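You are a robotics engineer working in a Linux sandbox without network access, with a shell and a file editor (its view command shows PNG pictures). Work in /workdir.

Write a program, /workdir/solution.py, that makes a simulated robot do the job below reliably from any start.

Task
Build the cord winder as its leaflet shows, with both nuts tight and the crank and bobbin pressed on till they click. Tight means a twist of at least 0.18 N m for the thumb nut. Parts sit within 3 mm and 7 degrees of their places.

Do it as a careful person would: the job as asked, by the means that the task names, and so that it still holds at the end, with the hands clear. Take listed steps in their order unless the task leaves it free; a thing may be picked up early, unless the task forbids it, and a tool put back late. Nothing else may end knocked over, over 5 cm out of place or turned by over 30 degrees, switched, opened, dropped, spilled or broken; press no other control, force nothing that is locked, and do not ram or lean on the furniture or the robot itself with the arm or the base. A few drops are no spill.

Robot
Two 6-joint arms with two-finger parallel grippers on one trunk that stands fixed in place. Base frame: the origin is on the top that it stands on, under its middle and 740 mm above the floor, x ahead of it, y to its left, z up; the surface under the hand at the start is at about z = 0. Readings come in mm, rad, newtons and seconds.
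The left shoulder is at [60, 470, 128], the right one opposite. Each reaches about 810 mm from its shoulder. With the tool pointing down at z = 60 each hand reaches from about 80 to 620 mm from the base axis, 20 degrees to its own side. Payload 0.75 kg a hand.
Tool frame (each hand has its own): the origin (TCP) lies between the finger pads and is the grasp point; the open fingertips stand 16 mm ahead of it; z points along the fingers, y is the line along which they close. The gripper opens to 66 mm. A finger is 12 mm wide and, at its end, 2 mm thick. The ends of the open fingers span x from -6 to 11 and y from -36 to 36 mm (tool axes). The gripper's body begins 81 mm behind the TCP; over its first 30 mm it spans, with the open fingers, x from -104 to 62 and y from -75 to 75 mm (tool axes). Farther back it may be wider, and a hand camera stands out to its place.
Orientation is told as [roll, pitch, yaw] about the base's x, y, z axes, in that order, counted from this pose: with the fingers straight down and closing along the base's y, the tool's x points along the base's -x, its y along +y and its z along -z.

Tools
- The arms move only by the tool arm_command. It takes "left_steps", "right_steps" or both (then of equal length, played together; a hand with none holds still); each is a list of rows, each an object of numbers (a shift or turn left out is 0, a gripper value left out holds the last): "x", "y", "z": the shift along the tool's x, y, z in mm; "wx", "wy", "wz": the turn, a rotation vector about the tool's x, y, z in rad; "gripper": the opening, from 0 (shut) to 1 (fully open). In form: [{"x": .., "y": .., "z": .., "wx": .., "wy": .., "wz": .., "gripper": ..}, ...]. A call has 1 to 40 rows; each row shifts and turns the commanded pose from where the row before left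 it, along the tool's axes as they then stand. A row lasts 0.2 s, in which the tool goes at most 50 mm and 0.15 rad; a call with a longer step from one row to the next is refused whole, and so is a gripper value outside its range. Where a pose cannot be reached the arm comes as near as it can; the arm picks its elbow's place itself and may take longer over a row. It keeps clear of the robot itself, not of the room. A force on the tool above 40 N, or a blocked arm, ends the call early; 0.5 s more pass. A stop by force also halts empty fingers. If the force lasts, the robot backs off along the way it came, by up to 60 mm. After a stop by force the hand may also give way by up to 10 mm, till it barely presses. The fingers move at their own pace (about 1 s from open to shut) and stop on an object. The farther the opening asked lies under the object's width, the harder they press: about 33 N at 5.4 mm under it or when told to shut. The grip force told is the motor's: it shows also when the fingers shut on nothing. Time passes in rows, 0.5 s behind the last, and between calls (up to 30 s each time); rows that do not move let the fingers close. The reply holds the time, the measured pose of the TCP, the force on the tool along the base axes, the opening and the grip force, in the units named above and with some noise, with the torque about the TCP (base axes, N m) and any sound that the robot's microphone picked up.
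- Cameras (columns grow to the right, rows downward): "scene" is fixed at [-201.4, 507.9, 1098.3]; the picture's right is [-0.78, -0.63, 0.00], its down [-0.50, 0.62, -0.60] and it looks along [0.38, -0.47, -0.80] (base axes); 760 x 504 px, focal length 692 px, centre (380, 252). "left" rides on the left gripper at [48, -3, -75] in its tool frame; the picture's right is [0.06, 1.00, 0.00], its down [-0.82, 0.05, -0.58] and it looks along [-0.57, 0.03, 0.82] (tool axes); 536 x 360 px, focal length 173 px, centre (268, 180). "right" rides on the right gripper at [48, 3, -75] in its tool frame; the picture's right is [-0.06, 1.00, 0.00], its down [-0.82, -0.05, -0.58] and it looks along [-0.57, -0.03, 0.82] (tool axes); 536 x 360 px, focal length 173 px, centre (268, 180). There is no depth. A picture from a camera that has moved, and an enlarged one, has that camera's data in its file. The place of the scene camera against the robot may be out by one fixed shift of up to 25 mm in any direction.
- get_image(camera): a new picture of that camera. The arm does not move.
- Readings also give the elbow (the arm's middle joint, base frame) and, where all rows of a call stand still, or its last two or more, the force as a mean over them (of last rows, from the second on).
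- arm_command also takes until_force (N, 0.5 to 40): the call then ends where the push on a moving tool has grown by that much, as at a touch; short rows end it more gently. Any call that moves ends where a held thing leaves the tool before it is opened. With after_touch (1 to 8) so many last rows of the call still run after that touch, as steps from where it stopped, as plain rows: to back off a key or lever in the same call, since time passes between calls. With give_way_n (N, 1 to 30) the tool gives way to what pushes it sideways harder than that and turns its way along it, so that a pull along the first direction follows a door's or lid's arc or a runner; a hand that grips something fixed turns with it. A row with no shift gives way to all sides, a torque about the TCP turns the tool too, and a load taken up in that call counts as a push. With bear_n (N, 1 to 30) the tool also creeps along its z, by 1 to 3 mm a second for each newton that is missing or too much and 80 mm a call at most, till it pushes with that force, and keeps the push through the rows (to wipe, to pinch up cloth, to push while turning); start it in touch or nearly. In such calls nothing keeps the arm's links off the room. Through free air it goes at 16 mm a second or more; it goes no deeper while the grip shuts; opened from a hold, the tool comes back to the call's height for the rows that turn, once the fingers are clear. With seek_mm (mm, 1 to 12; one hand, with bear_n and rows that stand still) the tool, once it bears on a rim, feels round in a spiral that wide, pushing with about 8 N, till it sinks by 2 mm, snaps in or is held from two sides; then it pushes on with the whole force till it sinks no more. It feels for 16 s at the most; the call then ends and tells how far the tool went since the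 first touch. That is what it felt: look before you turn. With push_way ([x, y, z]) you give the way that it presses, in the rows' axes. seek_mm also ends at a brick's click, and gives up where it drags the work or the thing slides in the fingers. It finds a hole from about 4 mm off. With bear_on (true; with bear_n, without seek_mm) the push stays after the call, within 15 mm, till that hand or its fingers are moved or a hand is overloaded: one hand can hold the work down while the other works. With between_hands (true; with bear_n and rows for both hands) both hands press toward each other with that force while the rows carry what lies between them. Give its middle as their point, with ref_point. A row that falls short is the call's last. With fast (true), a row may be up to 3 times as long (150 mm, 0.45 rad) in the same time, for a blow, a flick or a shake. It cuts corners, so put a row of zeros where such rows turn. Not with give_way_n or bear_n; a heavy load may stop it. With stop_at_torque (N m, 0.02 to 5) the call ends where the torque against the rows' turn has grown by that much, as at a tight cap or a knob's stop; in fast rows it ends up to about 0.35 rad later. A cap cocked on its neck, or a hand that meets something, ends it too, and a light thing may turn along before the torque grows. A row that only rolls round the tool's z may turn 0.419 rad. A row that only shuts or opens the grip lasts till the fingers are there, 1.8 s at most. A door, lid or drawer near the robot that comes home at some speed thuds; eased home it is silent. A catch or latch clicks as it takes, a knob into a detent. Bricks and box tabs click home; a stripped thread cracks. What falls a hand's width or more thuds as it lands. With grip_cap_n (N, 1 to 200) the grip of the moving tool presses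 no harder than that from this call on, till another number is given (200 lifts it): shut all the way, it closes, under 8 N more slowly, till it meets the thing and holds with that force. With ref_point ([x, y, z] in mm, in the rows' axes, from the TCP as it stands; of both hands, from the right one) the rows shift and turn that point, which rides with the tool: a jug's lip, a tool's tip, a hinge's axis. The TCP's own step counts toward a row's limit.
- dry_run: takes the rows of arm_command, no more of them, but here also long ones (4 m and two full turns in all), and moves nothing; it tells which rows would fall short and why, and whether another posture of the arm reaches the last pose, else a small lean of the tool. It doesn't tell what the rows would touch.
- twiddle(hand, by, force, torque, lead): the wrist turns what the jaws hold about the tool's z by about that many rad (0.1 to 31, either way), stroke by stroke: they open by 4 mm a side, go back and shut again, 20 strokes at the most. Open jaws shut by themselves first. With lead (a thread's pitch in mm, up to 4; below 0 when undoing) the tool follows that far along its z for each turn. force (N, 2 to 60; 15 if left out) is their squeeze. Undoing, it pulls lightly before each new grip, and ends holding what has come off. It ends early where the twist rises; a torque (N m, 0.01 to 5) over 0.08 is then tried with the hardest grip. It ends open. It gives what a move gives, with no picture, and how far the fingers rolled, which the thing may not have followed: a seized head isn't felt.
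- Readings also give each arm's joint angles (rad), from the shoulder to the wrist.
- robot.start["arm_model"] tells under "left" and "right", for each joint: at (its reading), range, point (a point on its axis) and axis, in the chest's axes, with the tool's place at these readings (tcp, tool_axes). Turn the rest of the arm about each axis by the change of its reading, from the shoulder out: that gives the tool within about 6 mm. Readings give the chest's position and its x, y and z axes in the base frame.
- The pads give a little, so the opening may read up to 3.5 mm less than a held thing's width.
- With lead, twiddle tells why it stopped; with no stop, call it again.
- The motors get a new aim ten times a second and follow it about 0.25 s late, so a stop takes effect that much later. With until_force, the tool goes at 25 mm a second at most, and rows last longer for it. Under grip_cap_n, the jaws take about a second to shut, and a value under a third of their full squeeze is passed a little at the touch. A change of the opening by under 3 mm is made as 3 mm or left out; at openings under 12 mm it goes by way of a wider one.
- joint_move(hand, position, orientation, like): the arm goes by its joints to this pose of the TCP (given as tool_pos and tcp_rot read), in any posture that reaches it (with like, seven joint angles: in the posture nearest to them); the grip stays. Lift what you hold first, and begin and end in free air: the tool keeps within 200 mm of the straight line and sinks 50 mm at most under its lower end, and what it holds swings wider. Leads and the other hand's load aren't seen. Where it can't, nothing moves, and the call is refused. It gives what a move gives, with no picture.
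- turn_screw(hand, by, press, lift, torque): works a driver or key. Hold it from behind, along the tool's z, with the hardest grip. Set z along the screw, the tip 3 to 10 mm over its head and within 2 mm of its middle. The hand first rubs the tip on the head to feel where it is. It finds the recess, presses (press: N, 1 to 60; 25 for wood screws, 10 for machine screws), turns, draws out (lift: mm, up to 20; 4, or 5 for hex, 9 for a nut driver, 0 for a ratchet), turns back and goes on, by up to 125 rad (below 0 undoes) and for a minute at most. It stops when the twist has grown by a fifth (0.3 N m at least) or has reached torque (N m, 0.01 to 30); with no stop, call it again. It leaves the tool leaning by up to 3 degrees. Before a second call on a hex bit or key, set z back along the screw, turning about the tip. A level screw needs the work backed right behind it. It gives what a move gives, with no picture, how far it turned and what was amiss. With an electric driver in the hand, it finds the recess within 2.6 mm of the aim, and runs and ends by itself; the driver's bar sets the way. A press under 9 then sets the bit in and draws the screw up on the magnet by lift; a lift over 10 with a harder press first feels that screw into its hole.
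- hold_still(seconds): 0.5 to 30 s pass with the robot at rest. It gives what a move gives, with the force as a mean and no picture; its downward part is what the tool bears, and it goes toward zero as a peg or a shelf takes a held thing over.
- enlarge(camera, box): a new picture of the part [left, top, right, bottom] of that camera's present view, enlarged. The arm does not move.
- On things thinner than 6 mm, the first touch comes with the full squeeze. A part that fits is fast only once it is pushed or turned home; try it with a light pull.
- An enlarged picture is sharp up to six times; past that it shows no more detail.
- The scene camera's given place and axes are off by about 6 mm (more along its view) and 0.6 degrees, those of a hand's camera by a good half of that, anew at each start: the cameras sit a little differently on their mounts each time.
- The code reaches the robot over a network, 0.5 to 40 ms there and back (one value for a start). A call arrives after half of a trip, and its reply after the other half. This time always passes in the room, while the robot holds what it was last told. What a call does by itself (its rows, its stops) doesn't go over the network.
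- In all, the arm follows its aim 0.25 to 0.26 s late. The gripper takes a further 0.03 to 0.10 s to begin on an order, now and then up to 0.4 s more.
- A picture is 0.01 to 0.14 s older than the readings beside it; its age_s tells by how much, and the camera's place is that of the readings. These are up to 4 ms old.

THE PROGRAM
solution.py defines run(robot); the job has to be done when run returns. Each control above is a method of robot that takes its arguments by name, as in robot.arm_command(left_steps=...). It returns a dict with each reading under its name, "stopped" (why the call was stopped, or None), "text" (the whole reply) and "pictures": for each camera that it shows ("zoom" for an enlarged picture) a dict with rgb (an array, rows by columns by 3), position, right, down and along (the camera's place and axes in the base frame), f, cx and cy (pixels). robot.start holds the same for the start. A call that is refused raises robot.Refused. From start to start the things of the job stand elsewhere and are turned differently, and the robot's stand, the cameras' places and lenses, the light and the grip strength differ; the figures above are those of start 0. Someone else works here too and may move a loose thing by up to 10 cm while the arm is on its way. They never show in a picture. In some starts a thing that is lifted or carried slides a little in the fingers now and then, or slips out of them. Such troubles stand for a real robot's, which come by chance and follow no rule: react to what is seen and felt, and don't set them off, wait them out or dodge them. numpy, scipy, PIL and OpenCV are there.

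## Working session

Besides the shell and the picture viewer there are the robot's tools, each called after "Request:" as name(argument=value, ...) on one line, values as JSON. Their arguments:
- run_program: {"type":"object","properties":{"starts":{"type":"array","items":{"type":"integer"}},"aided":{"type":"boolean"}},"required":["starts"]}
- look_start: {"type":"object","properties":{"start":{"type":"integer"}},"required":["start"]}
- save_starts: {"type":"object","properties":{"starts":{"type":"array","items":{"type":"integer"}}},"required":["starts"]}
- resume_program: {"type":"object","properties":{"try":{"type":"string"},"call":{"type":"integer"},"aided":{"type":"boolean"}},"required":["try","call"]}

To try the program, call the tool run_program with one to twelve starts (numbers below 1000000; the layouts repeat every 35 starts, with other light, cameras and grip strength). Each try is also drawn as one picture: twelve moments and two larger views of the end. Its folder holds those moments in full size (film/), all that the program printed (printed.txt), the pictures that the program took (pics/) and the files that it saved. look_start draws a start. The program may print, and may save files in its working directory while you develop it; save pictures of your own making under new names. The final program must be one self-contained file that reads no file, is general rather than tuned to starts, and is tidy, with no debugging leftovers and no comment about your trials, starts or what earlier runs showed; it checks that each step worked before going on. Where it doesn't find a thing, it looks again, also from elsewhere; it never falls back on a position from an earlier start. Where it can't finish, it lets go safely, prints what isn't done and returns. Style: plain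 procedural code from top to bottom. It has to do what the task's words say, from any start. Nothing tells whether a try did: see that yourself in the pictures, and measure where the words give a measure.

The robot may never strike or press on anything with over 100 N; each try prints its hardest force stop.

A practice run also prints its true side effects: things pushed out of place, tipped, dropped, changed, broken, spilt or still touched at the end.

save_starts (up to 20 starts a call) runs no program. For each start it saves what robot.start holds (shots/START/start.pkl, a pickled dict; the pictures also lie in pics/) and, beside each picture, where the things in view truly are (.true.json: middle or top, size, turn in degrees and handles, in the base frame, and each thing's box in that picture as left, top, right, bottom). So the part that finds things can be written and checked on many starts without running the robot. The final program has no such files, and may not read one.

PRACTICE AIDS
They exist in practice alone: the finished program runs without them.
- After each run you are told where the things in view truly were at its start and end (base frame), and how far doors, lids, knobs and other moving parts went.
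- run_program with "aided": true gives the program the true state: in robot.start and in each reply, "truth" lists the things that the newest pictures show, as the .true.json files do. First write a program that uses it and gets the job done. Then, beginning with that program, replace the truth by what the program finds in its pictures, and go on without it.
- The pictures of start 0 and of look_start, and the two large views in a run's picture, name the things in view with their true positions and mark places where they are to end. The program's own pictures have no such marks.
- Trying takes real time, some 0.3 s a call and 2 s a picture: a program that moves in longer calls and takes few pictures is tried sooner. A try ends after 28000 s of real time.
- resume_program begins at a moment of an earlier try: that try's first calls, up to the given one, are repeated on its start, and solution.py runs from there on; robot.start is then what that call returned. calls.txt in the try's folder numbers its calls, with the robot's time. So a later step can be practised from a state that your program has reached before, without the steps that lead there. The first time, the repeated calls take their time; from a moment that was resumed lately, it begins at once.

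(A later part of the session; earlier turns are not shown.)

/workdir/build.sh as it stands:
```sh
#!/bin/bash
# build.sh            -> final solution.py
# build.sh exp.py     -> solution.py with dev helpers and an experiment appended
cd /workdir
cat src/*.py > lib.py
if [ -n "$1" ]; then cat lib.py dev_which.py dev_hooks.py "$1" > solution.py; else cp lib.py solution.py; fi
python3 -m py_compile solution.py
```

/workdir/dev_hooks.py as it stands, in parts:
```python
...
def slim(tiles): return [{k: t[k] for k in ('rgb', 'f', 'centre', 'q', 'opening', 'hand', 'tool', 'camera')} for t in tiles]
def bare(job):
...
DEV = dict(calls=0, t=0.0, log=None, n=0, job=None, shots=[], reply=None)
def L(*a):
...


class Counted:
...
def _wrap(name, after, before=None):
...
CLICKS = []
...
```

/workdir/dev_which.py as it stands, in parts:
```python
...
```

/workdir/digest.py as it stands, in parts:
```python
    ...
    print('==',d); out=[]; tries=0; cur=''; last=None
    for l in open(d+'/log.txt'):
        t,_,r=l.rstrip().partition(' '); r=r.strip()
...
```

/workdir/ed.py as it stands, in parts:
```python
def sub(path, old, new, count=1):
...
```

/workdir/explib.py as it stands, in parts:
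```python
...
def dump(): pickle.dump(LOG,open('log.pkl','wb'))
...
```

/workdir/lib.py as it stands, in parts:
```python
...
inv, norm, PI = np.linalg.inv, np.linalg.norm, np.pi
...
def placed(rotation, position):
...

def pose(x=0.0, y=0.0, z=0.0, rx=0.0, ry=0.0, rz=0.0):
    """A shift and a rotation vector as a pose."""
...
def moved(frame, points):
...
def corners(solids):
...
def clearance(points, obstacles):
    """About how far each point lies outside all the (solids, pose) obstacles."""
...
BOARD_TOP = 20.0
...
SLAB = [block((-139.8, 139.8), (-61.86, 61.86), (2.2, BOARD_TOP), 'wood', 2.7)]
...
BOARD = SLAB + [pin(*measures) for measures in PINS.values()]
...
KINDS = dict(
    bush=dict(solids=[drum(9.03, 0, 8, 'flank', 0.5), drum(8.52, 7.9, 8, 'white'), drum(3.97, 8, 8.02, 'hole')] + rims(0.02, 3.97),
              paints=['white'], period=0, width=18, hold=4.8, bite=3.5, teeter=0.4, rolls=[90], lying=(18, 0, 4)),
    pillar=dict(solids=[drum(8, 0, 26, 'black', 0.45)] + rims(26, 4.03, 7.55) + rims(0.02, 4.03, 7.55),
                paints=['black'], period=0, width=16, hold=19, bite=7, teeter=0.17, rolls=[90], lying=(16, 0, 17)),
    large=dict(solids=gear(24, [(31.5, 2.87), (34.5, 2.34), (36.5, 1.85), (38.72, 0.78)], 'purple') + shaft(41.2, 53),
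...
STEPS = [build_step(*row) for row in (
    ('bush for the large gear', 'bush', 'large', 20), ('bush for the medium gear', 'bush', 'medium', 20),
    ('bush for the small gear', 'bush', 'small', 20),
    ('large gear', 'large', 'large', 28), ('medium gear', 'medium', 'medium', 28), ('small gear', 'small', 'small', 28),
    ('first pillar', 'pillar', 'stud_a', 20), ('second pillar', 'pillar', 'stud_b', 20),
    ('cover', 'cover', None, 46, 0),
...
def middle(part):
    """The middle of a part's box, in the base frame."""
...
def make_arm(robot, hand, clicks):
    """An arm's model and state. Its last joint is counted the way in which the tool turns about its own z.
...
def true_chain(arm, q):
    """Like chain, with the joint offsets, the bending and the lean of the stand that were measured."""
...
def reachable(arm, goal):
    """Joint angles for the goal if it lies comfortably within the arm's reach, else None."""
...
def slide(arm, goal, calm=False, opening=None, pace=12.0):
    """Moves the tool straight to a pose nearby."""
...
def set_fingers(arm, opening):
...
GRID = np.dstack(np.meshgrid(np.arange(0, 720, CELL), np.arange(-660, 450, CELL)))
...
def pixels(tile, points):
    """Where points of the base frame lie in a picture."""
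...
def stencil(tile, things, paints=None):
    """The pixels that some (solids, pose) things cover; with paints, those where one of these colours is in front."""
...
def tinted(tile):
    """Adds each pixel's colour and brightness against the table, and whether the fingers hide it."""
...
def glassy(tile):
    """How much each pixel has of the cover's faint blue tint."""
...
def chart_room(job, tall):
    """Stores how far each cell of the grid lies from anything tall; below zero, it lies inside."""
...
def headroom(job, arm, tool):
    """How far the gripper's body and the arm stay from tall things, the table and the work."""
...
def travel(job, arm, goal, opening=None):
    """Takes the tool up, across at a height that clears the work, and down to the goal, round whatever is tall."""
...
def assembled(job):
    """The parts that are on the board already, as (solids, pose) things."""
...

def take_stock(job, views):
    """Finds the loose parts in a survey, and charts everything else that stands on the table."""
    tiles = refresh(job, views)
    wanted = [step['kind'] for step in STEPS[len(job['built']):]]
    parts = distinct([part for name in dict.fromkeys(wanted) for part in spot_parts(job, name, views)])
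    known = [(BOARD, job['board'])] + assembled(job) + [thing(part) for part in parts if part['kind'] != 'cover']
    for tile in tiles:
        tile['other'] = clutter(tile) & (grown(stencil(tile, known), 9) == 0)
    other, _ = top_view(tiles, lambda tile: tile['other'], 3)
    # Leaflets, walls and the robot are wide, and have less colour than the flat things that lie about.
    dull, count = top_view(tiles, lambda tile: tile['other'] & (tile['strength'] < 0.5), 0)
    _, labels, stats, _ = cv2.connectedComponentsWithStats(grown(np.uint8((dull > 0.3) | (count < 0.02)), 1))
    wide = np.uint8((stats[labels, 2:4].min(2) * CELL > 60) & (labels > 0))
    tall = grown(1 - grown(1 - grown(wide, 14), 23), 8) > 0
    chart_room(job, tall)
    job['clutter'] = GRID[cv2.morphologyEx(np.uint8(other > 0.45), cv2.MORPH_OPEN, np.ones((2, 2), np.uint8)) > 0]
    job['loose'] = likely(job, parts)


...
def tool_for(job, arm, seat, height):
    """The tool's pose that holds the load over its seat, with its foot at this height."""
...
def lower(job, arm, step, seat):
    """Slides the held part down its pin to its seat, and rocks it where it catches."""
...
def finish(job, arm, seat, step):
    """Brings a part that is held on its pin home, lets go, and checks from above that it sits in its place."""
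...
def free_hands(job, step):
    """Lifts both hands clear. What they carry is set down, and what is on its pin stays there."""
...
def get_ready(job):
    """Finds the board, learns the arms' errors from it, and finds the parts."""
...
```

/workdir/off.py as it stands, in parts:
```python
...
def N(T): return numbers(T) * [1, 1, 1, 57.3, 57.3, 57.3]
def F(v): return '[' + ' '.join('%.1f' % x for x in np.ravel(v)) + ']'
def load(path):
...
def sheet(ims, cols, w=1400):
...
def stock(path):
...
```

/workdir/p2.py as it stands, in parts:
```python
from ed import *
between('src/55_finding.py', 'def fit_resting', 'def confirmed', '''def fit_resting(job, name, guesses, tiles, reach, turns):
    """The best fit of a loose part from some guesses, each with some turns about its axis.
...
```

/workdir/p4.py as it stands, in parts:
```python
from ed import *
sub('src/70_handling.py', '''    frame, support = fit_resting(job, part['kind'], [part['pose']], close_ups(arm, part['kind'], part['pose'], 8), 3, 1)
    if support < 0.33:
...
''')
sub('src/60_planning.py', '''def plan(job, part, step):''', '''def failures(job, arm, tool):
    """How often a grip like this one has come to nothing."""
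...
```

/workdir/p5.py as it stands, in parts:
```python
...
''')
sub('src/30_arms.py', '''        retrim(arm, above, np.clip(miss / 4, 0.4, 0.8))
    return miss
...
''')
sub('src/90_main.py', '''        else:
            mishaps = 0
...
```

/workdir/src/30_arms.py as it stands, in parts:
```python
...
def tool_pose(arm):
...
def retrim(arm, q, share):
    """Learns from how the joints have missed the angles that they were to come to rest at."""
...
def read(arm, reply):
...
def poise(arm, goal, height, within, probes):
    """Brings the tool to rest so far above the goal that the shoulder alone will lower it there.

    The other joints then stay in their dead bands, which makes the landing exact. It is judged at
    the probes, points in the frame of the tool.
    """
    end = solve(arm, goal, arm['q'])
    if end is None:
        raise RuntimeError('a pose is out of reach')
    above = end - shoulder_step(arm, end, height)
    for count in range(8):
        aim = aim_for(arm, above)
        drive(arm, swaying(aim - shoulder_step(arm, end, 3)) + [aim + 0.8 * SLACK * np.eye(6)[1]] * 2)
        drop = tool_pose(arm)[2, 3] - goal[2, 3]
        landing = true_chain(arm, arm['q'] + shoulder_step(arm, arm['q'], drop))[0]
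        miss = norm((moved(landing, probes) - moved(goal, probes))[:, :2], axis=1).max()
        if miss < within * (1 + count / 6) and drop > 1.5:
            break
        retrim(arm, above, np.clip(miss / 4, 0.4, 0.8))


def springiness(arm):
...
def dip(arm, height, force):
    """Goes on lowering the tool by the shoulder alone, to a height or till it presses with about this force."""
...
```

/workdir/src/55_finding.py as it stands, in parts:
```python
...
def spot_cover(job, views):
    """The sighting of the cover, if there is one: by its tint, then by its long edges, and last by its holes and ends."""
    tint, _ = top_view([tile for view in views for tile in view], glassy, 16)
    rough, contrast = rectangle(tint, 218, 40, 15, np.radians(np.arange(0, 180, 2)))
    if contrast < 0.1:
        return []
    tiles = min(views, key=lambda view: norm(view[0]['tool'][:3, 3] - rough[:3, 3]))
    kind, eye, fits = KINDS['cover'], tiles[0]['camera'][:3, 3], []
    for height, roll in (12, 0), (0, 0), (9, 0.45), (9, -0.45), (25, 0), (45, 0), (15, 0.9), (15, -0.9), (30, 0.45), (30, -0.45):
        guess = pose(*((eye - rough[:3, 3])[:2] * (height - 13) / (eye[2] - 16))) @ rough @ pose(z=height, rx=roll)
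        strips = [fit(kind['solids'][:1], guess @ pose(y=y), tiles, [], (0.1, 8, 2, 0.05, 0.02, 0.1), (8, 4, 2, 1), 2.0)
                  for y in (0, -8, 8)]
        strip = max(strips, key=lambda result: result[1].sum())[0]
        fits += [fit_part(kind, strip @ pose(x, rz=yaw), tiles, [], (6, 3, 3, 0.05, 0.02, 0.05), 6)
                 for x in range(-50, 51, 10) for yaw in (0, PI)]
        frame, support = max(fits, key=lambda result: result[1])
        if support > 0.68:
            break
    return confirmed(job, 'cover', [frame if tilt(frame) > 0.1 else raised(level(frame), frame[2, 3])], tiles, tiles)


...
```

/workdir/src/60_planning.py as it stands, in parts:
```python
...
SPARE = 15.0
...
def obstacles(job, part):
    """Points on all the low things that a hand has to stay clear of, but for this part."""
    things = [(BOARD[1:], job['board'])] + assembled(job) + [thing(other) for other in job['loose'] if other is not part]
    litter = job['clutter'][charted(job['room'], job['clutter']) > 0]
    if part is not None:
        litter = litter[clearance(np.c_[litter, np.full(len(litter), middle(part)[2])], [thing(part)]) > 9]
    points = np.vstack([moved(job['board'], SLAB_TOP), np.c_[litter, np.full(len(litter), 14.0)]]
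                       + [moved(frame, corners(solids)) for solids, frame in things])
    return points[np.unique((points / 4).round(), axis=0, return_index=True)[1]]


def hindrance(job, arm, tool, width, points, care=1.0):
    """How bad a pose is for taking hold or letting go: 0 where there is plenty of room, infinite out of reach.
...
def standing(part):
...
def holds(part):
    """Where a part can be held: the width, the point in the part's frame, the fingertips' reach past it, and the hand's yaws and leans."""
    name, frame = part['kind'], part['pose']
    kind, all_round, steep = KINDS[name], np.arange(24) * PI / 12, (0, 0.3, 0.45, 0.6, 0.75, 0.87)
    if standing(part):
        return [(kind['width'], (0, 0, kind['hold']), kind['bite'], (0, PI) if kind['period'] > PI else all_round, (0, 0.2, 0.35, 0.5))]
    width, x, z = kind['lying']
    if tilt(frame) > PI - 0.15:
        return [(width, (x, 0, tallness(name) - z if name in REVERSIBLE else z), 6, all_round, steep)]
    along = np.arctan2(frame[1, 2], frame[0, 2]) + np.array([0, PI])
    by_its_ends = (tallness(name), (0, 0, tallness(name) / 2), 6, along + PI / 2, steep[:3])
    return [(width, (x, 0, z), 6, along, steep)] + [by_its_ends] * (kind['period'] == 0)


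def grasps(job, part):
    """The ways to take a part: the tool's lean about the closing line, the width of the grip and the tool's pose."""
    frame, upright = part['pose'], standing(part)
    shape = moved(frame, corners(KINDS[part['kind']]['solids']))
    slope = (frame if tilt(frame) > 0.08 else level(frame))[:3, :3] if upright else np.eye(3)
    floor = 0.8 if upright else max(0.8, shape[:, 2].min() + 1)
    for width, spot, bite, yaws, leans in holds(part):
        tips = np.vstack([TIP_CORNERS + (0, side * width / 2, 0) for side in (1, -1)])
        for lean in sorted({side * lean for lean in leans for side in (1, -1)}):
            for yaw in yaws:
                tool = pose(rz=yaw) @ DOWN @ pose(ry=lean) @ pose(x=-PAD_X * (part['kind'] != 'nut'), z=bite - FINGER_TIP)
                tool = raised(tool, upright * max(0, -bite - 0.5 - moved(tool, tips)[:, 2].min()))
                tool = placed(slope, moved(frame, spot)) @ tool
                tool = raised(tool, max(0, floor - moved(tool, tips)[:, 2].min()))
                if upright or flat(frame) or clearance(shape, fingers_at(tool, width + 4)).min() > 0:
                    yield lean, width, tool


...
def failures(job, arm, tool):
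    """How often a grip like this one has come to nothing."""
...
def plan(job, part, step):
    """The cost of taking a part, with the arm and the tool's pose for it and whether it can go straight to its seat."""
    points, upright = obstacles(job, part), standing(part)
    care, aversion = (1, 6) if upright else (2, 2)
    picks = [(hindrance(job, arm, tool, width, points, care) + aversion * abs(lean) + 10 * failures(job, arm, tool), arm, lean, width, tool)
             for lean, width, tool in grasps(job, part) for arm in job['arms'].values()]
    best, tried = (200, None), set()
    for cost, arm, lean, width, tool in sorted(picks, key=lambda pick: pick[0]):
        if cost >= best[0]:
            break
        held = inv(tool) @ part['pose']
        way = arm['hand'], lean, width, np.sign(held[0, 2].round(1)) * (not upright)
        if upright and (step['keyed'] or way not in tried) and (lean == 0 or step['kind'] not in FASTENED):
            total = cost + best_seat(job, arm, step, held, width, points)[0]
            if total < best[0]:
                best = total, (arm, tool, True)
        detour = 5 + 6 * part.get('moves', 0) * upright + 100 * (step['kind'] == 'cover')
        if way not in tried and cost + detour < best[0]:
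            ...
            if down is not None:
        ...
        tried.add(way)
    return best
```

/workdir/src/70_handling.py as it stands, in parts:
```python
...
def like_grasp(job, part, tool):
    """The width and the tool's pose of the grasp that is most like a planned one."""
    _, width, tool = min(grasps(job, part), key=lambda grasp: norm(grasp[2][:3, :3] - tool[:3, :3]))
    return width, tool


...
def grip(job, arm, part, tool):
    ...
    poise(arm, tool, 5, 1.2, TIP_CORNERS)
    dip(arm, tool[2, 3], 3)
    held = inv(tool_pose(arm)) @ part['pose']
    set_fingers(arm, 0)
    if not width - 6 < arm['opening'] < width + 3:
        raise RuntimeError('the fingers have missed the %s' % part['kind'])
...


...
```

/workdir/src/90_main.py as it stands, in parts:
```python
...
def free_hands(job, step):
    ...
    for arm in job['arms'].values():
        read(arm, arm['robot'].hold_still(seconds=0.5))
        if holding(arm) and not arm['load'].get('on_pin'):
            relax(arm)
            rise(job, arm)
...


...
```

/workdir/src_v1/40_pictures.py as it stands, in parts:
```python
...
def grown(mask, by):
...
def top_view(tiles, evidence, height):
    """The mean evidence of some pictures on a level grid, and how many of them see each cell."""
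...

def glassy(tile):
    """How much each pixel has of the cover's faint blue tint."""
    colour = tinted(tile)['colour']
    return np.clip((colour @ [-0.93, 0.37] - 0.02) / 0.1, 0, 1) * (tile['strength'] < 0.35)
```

```bash
cd /workdir && for f in runs/0[3-4]*/log.txt; do awk -v f=$f '/choose cover/{on=1; s=""} on&&/load sup/{ s=s" "$8" "$9" "$10" "$11" "$12" "$13"|"} on&&/(DONE|!!)/{print f, s, ($2=="DONE"?"ok":"X"); on=0}' $f; done | sed 's/runs\///; s/\/log.txt//' | cut -c1-200
```

```text
030_start0  X
030_start1  0.1 0.1 0.2 -0.0] held [1.4| 0.2 0.1 0.1 0.0] held [1.5| 0.0 0.0 -0.0 -0.0] held [1.5| 0.2 1.8 -0.2 -0.0] held [1.7| ok
030_start3  0.9 0.1 0.0 0.0] held [3.0| 0.1 -0.1 -0.0 -0.0] held [3.0| 0.0 -0.0 0.0 -0.0] held [3.0| -0.0 0.1 0.0 -0.0] held [3.0| 0.0 0.0 -0.0 0.0] held [3.0| -0.0 0.0 0.0 -0.0] held [3.0| 0.0 0.0 -0
030_start4  0.3 -0.0 0.1 0.1] held [2.1| 0.1 -0.1 -0.1 -0.0] held [2.1| -0.0 -0.0 -0.0 -0.0] held [2.1| 0.0 -0.0 -0.0 -0.0] held [2.1| 0.0 -0.0 0.0 -0.0] held [2.1| -0.0 -0.0 -0.0 -0.0] held [2.1| ok
030_start5  X
030_start5  0.1 0.1 -0.1 -0.7] held [3.1| X
030_start5  X
030_start5  X
030_start5  X
030_start5  X
031_start5  X
033_start0  1.6 0.3 -0.3 -0.1] held [2.5| 0.2 -0.1 -0.1 0.0] held [2.5| 0.0 -0.0 -0.0 -0.0] held [2.5| 0.0 -0.0 0.0 0.0] held [2.5| X
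033_start1  0.1 0.0 0.2 -0.0] held [1.4| 0.2 0.1 0.2 0.0] held [1.5| -0.0 -0.0 -0.0 -0.0] held [1.5| 0.1 0.0 -0.1 0.0] held [1.6| ok
033_start5  3.7 0.4 -0.2 -0.3] held [1.8| -0.1 0.0 -0.2 -0.0] held [1.8| 0.1 -0.0 0.4 -0.0] held [1.8| -0.1 0.1 -0.4 0.0] held [1.8| 0.0 0.0 -0.1 -0.0] held [1.8| 0.1 -0.1 -0.1 0.0] held [1.8| ok
033_start6  0.6 0.1 0.1 0.1] held [1.5| 0.1 -0.1 -0.2 -0.1] held [1.6| -0.0 -0.0 0.0 -0.0] held [1.5| 0.1 -0.0 -0.0 -0.0] held [1.5| ok
033_start7  1.1 0.1 -0.3 -0.1] held [2.8| 0.2 -0.1 0.2 -0.0] held [2.8| 0.0 -0.0 -0.1 0.0] held [2.9| -0.0 0.0 -0.1 -0.0] held [2.8| ok
033_start8  0.3 0.2 -0.0 0.0] held [1.6| 0.1 -0.1 0.0 -0.0] held [1.6| -0.0 0.0 0.0 -0.0] held [1.7| -0.1 0.1 0.0 -0.0] held [1.6| ok
034_start10  0.6 -0.0 -0.1 -0.1] held [0.8| -0.0 -0.0 -0.1 0.0] held [0.8| 0.0 -0.0 0.0 0.0] held [0.9| -0.0 0.1 -0.1 -0.0] held [0.8| 0.0 0.0 0.1 0.0] held [0.8| -0.0 -0.0 -0.0 0.0] held [0.8| ok
034_start11  0.1 -0.0 0.2 0.0] held [1.7| 0.2 -0.1 0.1 -0.0] held [1.7| 0.0 0.0 -0.1 0.0] held [1.8| -0.0 0.0 0.0 -0.0] held [1.7| 0.0 0.0 -0.0 0.0] held [1.7| 0.0 0.0 0.0 0.0] held [1.7| -0.0 0.0 -0.
034_start13  0.2 0.0 -0.2 0.3] held [2.0| 0.3 0.2 0.2 0.0] held [2.0| -0.0 -0.0 0.0 0.0] held [2.0| 0.1 0.1 0.0 0.0] held [2.1| ok
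034_start8  0.4 0.2 -0.1 -0.0] held [2.1| 0.1 -0.1 0.0 -0.0] held [2.1| 0.0 -0.0 -0.0 -0.0] held [2.2| 0.2 3.8 -0.1 -0.1] held [1.9| 0.0 0.0 -0.1 -0.0] held [1.9| 0.0 -0.0 -0.0 0.0] held [1.9| 0.0 0.5
034_start9  1.6 0.3 -0.3 -0.1] held [1.1| 0.1 -0.1 0.0 -0.0] held [1.1| -0.0 0.0 0.0 -0.0] held [1.1| -0.0 -0.0 0.0 -0.0] held [1.0| ok
035_start10  X
035_start10  0.7 0.2 -0.2 -0.0] held [1.9| 0.0 -0.0 -0.0 0.0] held [1.9| -0.0 0.0 0.0 -0.0] held [1.9| -0.0 0.0 0.1 0.0] held [2.0| ok
035_start11  1.4 0.2 -0.0 0.0] held [1.9| 0.2 -0.1 -0.0 -0.0] held [2.0| 0.0 0.0 0.0 0.0] held [2.0| -0.0 -0.0 -0.0 0.0] held [2.0| ok
035_start12  0.2 -0.0 -0.1 -0.0] held [1.4| 0.2 0.1 0.3 -0.0] held [1.4| 0.0 -0.0 0.1 -0.0] held [1.4| 0.1 0.0 0.0 -0.0] held [1.5| ok
035_start14  2.1 0.2 -0.2 0.0] held [2.3| 0.1 -0.1 -0.0 -0.0] held [2.2| -0.0 -0.1 -0.1 0.0] held [2.2| 0.1 -0.0 0.0 0.0] held [2.3| X
035_start15  0.7 0.0 0.1 -0.0] held [1.8| 0.1 -0.1 -0.1 -0.0] held [1.8| 0.0 0.0 0.0 0.0] held [1.9| 0.2 3.8 -0.2 -0.1] held [1.6| 0.0 0.0 -0.0 -0.0] held [1.6| 0.0 -0.0 -0.0 0.0] held [1.6| -0.1 0.0 
035_start16  0.1 0.0 0.3 0.0] held [1.3| 0.1 0.1 0.0 -0.0] held [1.4| -0.1 -0.0 0.2 0.0] held [1.4| 0.2 0.0 -0.0 0.0] held [1.5| ok
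036_start17  X
036_start17  -0.1 0.0 -0.2 -0.3] held [1.1| 0.1 -0.1 0.1 0.0] held [1.1| -0.0 -0.0 -0.0 0.0] held [1.1| 0.0 0.1 0.1 0.0] held [1.1| 0.0 -0.0 -0.0 0.0] held [1.1| 0.0 -0.2 0.0 0.0] held [1.2| ok
036_start19  X
036_start19  0.2 -0.0 -0.2 0.0] held [1.8| 0.1 0.1 0.2 -0.0] held [1.8| -0.0 -0.0 0.1 -0.0] held [1.8| 0.2 0.0 0.1 -0.0] held [2.0| ok
036_start2  X
036_start2  0.4 0.1 0.3 0.0] held [1.2| 0.1 -0.1 0.1 -0.0] held [1.2| 0.0 0.0 0.1 -0.0] held [1.2| 0.0 -0.0 -0.0 -0.0] held [1.2| 0.0 -0.0 0.1 0.0] held [1.2| -0.0 0.0 -0.0 -0.0] held [1.2| 0.0 0.0 0.
036_start4  X
036_start4  0.0 0.0 0.0 -0.3] held [1.0| 0.1 -0.1 0.0 -0.0] held [1.0| -0.0 0.0 -0.0 0.0] held [1.0| -0.0 -0.0 0.0 -0.0] held [1.0| ok
042_start36  0.2 0.0 0.0 -0.1] held [2.9| X
042_start36  X
042_start36  X
042_start37  X
042_start37  0.2 0.1 0.2 -0.2] held [0.2| 0.1 -0.1 -0.3 0.0] held [0.2| -0.0 0.0 -0.1 -0.0] held [0.2| -0.0 0.0 0.1 0.0] held [0.1| ok
042_start42  0.0 0.2 -0.1 0.1] held [1.7| 0.2 -0.1 0.2 -0.1] held [1.7| 0.0 -0.1 -0.2 -0.0] held [1.8| 0.0 -0.0 -0.0 0.0] held [1.8| ok
042_start53  -0.1 -0.1 -0.0 0.1] held [0.5| 0.5 0.2 0.1 0.0] held [0.7| -0.1 0.0 0.3 -0.0] held [0.7| 0.3 0.1 -0.1 -0.0] held [0.9| ok
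```

```bash
cd /workdir && ./build.sh && cat > t44.py <<'E'
from off import *
job, views = stock('runs/042_start36/stock_644.pkl')
tiles=[t for v in views for t in v]
P=np.array([336,-41,23.])
best=sorted(tiles,key=lambda t: norm(t['camera'][:3,3]-P)+ 2*max(0,(abs(pixels(t,P)-(268,180))/(268,180)).max()-0.6)*300)[:4]
ims=[t['rgb'] for t in best]+[np.uint8(np.dstack([glassy(t)*255]*3)) for t in best[:2]]
sheet(ims,2,1200)
E
python3 t44.py
```

```text
(no output)
```

View /workdir/pics/a.jpg

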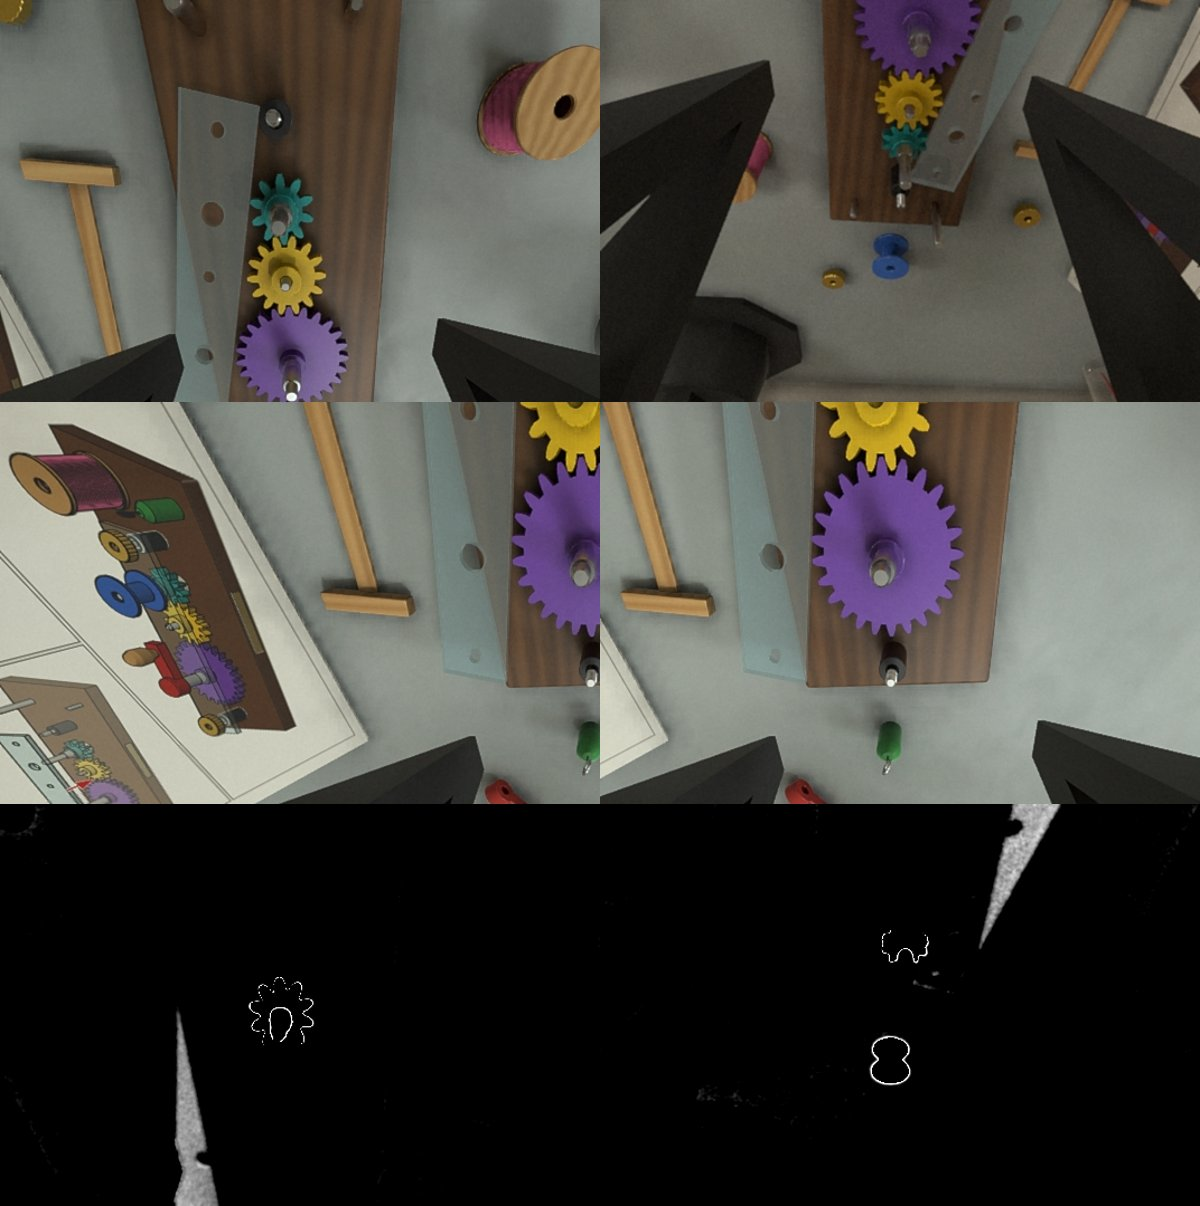

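```bash
cd /workdir && cat > t45.py <<'E'
from off import *
for n in (571,1007,1267):
    job,tiles=load('runs/042_start36/err_%d_1.pkl'%n)
    a=job['arms']['right']; J=true_chain(a,a['q'])[1]
    print(n,'trim',F(a['trim']*1000),'-> mm',F((J@a['trim'])[:3]),'top',job['top'])
import glob
T=[]
for p in glob.glob('runs/0[34]*/ck_*.pkl'):
    job=pickle.load(open(p,'rb'))['job']
    for a in job['arms'].values():
        if 'signs' in a: T.append(np.r_[a['trim']*1000,(true_chain(a,a['q'])[1]@a['trim'])[:3]])
T=np.array(T); print(len(T)); print(np.percentile(T,[0,1,10,50,90,99,100],axis=0))
job, views = stock('runs/042_start36/stock_644.pkl')
for t in [t for v in views for t in v]:
    m=stencil(t,[(BOARD,job['board'])]+assembled(job),['wood'])*~tinted(t)['hidden']
    c=stencil(t,[(KINDS['cover']['solids'][:1],job['board']@pose(-23,54,20,rz=np.radians(-13.6)))])
    if (m&c).sum()>1500: print(F(np.percentile(t['strength'][(m&c)>0],[10,50,90])*100),F(np.percentile(t['light'][(m&c)>0],[10,50,90])*100),'|',F(np.percentile(t['strength'][(m&~c)>0],[10,50,90])*100),F(np.percentile(t['light'][(m&~c)>0],[10,50,90])*100))
E
python3 t45.py
```

```text
571 trim [0.0 0.0 0.0 0.0 0.0 0.0] -> mm [0.0 0.0 0.0] top 83.0
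1007 trim [0.0 0.0 0.0 0.0 0.0 0.0] -> mm [0.0 0.0 0.0] top 83.0
1267 trim [1.4 18.8 11.8 -5.4 0.4 -2.9] -> mm [-2.8 -4.8 -13.4] top 83.0
1052
[[ -8.58 -27.94 -28.1  -25.74 -15.85 -40.    -3.9   -7.85  -5.04]
 [ -4.62 -11.95 -15.08  -9.72 -10.77  -5.34  -2.42  -1.81  -1.82]
 [ -0.95  -7.26  -4.56  -4.55  -6.54  -2.12  -1.2   -0.97  -0.03]
 [  2.05  -3.31   0.    -0.16  -1.72   2.27  -0.25  -0.14   1.06]
 [  4.81   0.     4.71   3.87   2.5    8.51   0.76   1.09   2.34]
 [ 10.62  16.11   9.51   8.     7.61  20.22   2.38   2.58   4.28]
 [ 16.41  23.38  30.02  14.02  14.22  27.69   5.72   3.     6.3 ]]
[1.5 4.7 9.9] [-48.7 -29.7 -24.0] | [18.3 24.3 62.3] [-150.3 -40.9 -22.9]
[1.5 3.6 7.8] [-41.3 -28.1 -20.4] | [15.8 22.2 64.1] [-126.0 -36.3 -18.8]
[1.2 3.1 9.1] [-34.4 -17.7 -2.2] | [25.0 33.4 40.3] [-97.0 -62.9 -50.3]
[1.7 3.8 9.8] [-37.0 -22.2 -4.9] | [17.1 28.9 39.1] [-87.1 -51.8 -22.9]
[2.0 4.0 8.2] [-38.7 -23.6 -9.3] | [16.3 24.7 58.4] [-81.7 -42.2 -19.8]
[0.7 2.3 5.2] [-35.3 -10.4 0.6] | [28.0 39.4 64.2] [-109.4 -79.1 -29.8]
[1.5 3.6 6.6] [-32.0 -13.7 -0.4] | [22.5 38.6 48.4] [-89.7 -61.4 -13.9]
[2.0 4.0 7.3] [-36.3 -30.1 -20.2] | [17.0 26.2 66.5] [-81.6 -32.8 -7.7]
[0.6 1.6 7.6] [-42.6 -36.4 -9.0] | [21.5 29.5 43.5] [-158.1 -71.9 -57.7]
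[2.3 4.4 7.2] [-42.8 -36.9 -14.2] | [21.4 32.4 41.6] [-116.6 -64.5 -38.3]
[2.1 5.1 18.7] [-54.7 -36.0 -26.9] | [26.5 43.1 50.2] [-116.5 -79.9 -61.3]
[1.3 3.2 11.0] [-48.9 -32.1 -13.9] | [31.2 44.0 50.7] [-100.5 -78.4 -62.5]
[1.4 3.5 9.4] [-56.8 -46.3 -12.0] | [35.5 41.1 47.0] [-129.8 -98.2 -76.2]
[2.0 4.3 10.5] [-46.2 -34.9 -15.6] | [37.1 43.8 49.2] [-107.6 -85.5 -68.5]
[1.2 3.2 6.5] [-39.5 -26.5 -5.0] | [31.4 45.3 50.8] [-106.4 -78.5 -63.7]
```

```bash
cd /workdir && cat ed.py && rm -rf src_v2 && cp -r src src_v2 && cat > e2.py <<'E'
from ed import *
sub('src/40_pictures.py', '''def glassy(tile):
    """How much each pixel has of the cover's faint blue tint."""
    colour = tinted(tile)['colour']
    return np.clip((colour @ [-0.93, 0.37] - 0.02) / 0.1, 0, 1) * (tile['strength'] < 0.35)
''', '''def glassy(tile, work):
    """How much each pixel has of the cover's faint blue tint, which turns the wood of the work grey."""
    blue = np.clip((tinted(tile)['colour'] @ [-0.93, 0.37] - 0.02) / 0.1, 0, 1) * (tile['strength'] < 0.35)
    wood = (grown(1 - stencil(tile, work, ['wood']), 3) == 0) & ~tile['hidden']
    if wood.any():
        blue[wood] = tile['strength'][wood] < 0.4 * np.percentile(tile['strength'][wood], 80)
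    return blue
''')
sub('src/55_finding.py', '''    tint, _ = top_view([tile for view in views for tile in view], glassy, 16)
''', '''    work = [(BOARD, job['board'])] + assembled(job)
    tint, _ = top_view([tile for view in views for tile in view], lambda tile: glassy(tile, work), 16)
''')
sub('src/60_planning.py', '''                       + [moved(frame, corners(solids)) for solids, frame in things])
''', '''                       + [moved(frame, corners(solids)) for solids, frame in things]
                       + [moved(frame, corners(solids) * (share, share, 1)) for solids, frame in assembled(job) for share in (0.5, 0.7)])
''')
sub('src/60_planning.py', '''    if standing(part):
        return [(kind['width'], (0, 0, kind['hold']), kind['bite'], (0, PI) if kind['period'] > PI else all_round, (0, 0.2, 0.35, 0.5))]
''', '''    if standing(part):
        places = [(0, (0, PI) if kind['period'] > PI else all_round)]
        # Off its middle, the cover is taken so that its longer end lies in the camera's view.
        places += [(x, [PI * (x > 0)]) for x in (-80, -60, -40, -20, 20, 40, 60, 80) if name == 'cover']
        return [(kind['width'], (x, 0, kind['hold']), kind['bite'], yaws, (0, 0.2, 0.35, 0.5)) for x, yaws in places]
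''')
sub('src/60_planning.py', '''    floor = 0.8 if upright else max(0.8, shape[:, 2].min() + 1)
    for width, spot, bite, yaws, leans in holds(part):
''', '''    for width, spot, bite, yaws, leans in holds(part):
        point = moved(frame, spot)
        over_board = point[2] > BOARD_TOP and clearance(point[None], [(SLAB, job['board'])])[0] < width / 2 + SPARE
        floor = max(BOARD_TOP * over_board, (shape[:, 2].min() + 0.2) * (not upright)) + 0.8
''')
sub('src/60_planning.py', "tool = placed(slope, moved(frame, spot)) @ tool", "tool = placed(slope, point) @ tool")
sub('src/60_planning.py', '''    picks = [(hindrance(job, arm, tool, width, points, care) + aversion * abs(lean) + 10 * failures(job, arm, tool), arm, lean, width, tool)
             for lean, width, tool in grasps(job, part) for arm in job['arms'].values()]
''', '''    picks = []
    for lean, width, tool in grasps(job, part):
        awkward = aversion * abs(lean) + max(0, norm((tool[:3, 3] - middle(part))[:2]) - 10) / 12 * (part['kind'] == 'cover')
        picks += [(awkward + hindrance(job, arm, tool, width, points, care) + 10 * failures(job, arm, tool), arm, lean, width, tool)
                  for arm in job['arms'].values()]
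''')
sub('src/70_handling.py', '''key=lambda grasp: norm(grasp[2][:3, :3] - tool[:3, :3]))''', '''key=lambda grasp: norm((grasp[2] - tool) * (1, 1, 1, 0.005)))''')
sub('src/70_handling.py', '''    dip(arm, tool[2, 3], 3)
    held''', '''    dip(arm, tool[2, 3], 3)
    if tool_pose(arm)[2, 3] > tool[2, 3] + 5.5:
        raise RuntimeError('the fingers do not get down round the %s' % part['kind'])
    held''')
sub('src/30_arms.py', '''            break
        retrim(arm, above, np.clip(miss / 4, 0.4, 0.8))
''', '''            break
        if drop > height + 6 and count:
            raise RuntimeError('something is in the way of the %s hand' % arm['hand'])
        retrim(arm, above, np.clip(miss / 4, 0.4, 0.8))
''')
sub('src/90_main.py', '''        read(arm, arm['robot'].hold_still(seconds=0.5))
        if holding''', '''        read(arm, arm['robot'].hold_still(seconds=0.5))
        arm['trim'] = np.zeros(6)
        if holding''')
E
python3 e2.py && ./build.sh && cat > t44.py <<'E'
from off import *
import glob
for p in sorted(glob.glob('runs/042_start36/stock_*.pkl')):
    job, views = stock(p)
    t0=time.time(); r=spot_cover(job,views); print(p,[(F(N(inv(job['board'])@s['pose'])),round(s['support'],2)) for s in r],'%.0fs'%(time.time()-t0))
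    if r and len(job['built']):
        step=STEPS[8]; part=r[0]; job['loose']=[q for q in job['loose'] if q['kind']!='cover']+[part]
        t0=time.time(); c,(arm,tool,direct)=plan(job,part,step); print(c,arm['hand'],direct,F(N(inv(tool)@part['pose'])),F(tool[:3,3]),'%.0fs'%(time.time()-t0))
E
python3 t44.py
```

```text
def sub(path, old, new, count=1):
    path='/workdir/'+path; s=open(path).read(); assert old in s, (path, old); open(path,'w').write(s.replace(old,new,count))
def between(path, a, b, new):
    path='/workdir/'+path; s=open(path).read(); i=s.index(a); j=s.index(b,i) if b else len(s); open(path,'w').write(s[:i]+new+s[j:])
runs/042_start36/stock_131.pkl [('[-19.0 132.5 11.3 -0.2 -0.1 -7.2]', np.float64(0.73))] 3s
runs/042_start36/stock_644.pkl [('[-22.9 53.8 20.4 0.3 -0.3 -13.7]', np.float64(0.78))] 3s
7.125478197847773 left True [-78.0 0.0 16.4 0.0 179.8 -0.6] [355.5 34.0 36.8] 0s
runs/042_start36/stock_694.pkl [('[-22.9 53.5 20.4 -0.3 -0.4 -13.6]', np.float64(0.78))] 3s
7.122739088676727 left True [-78.0 -0.0 16.4 -0.0 179.6 0.4] [355.1 34.0 36.8] 0s
```

```bash
cd /workdir && df -h . | tail -1; du -sh runs; nproc; free -g | head -2; python3 - <<'E'
import json,glob
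p=sorted(glob.glob('shots/*/pics/*scene.true.json'))[0]
T=json.load(open(p)); T=T.get('things',T) if isinstance(T,dict) else T
for t in T:
    if 'cover' in t['name'] or 'rest' in t['name'] or 'stand' in t['name']: print(t)
print([t['name'] for t in T])
E
cat dev_which.py | cut -c1-200 | head
```

```text
/dev/vda        252G   11G   71G  13% /
8.9G	runs
2
               total        used        free      shared  buff/cache   available
Mem:               3           0           2           0           0           3
{'name': 'gear cover', 'centre': [425.0, -172.0, 15.0], 'size': [218.0, 40.0, 6.0], 'yaw': -93.0, 'tilt': 0, 'foot_top_z': [12.0, 18.0], 'box': [342, 168, 395, 220]}
['winder base', 'white bush', 'white bush', 'white bush', 'large gear', 'medium gear', 'small gear', 'black pillar', 'black pillar', 'gear cover', 'cord spool', 'cord guide', 'thumb nut', 'thumb nut', 'crank', 'empty bobbin']
STARTS={0: [287.9, 8.6, 214.6, 321.1, -430.4, 241.6], 1: [396.4, 469.6, 276.4, 257.6, -378.2, 281.6], 2: [288.5, 8.3, 214.6, 350.0, -276.4, 262.9], 3: [397.0, 470.7, 279.6, 348.8, -396.5, 284.9], 4: [
def which(robot):
    v=np.array(robot.start["left_tool_pos"]+robot.start["right_tool_pos"]); return min(STARTS,key=lambda s:np.abs(v-STARTS[s]).sum())
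```

```bash
cd /workdir && cat > coverdrop.py <<'E'


DEV['limit'] = 6500
DEV['seen'] = {}
def _note(r, dt, *a):
    T = DEV.get('truth') or []
    T = T.get('things', T) if isinstance(T, dict) else T
    for t in T: DEV['seen'][t['name']] = t
_wrap('snap', _note)
def _true(job):
    t, b = DEV['seen'].get('gear cover'), DEV['seen'].get('winder base')
    if not t or not b: return None
    return t['centre'], t.get('yaw'), t.get('tilt'), t.get('foot_top_z'), 'base', b['centre'], b.get('yaw')
def _stock(r, dt, job, views):
    if len(job['built']) < 8: return
    L('   TRUE', _true(job), 'SEEN', [(F(middle(p)), F(N(inv(job['board']) @ p['pose'])), '%.2f' % p['support']) for p in job['loose'] if p['kind'] == 'cover'])
    pickle.dump(dict(job=bare(job), views=[slim(v) for v in views], true=_true(job)), open('cov_%d.pkl' % DEV['calls'], 'wb'))
_wrap('take_stock', _stock)
_enter = enter
def enter(job, arm, step):
    if step['kind'] == 'cover' and abs(arm['load']['pose'][0, 3]) < 12 and abs(arm['load']['pose'][2, 2]) > 0.8: return None
    return _enter(job, arm, step)


def run(robot):
    robot = Counted(robot); rng = np.random.default_rng(int(abs(robot.start['right_tool_pos'][1]) * 10) + SEED)
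    job = dict(arms={hand: make_arm(robot, hand, CLICKS) for hand in ('left', 'right')}, top=66.0, built=[], surveys=0, misses=[], failed=[], upturned=False)
    chart_room(job, np.zeros(GRID.shape[:2], bool)); DEV['job'] = job
    get_ready(job); mishaps = 0
    while len(job['built']) < 8 and mishaps < 6:
        step = STEPS[len(job['built'])]
        try: finish(job, *(regain if mishaps else bring)(job, step), step)
        except Exception as e: L('mishap', repr(e)); mishaps += 1
        else: mishaps = 0
    step = STEPS[8]
    for k in range(DROPS + 1):
        mishaps = int(k > 0)
        while mishaps < 5:
            try:
                arm, seat = (regain if mishaps else bring)(job, step)
                if seat is not None:
                    lower(job, arm, step, seat); L('SEATED', F(N(inv(job['board'] @ seat) @ tool_pose(arm) @ arm['load']['pose'])))
                    if k < DROPS:
                        for h in 60, 75, 90, 105: slide(arm, tool_for(job, arm, seat, h), pace=6)
                break
            except Exception as e: L('mishap', repr(e)); mishaps += 1
        L('GOT' if mishaps < 5 else 'LOST', 'mishaps', mishaps - (k > 0))
        if mishaps == 5 or k == DROPS: break
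        for _ in range(50):
            want = job['board'] @ pose(-23 + rng.uniform(-25, 25), rng.uniform(-75, 75), 105, rz=rng.uniform(-0.3, 0.3))
            goal = want @ inv(arm['load']['pose'])
            if reachable(arm, goal) is not None and headroom(job, arm, goal) > 10: break
        try: travel(job, arm, goal)
        except Exception as e: L('mishap', repr(e))
        set_fingers(arm, 66); arm['load'] = None; job['failed'] = []
        L('DROP', F(N(inv(job['board']) @ want)))
    free_hands(job, step)
E
(echo; echo "SEED, DROPS = 1, 7"; cat coverdrop.py) > exp.py && ./build.sh exp.py
```

```text
(no output)
```

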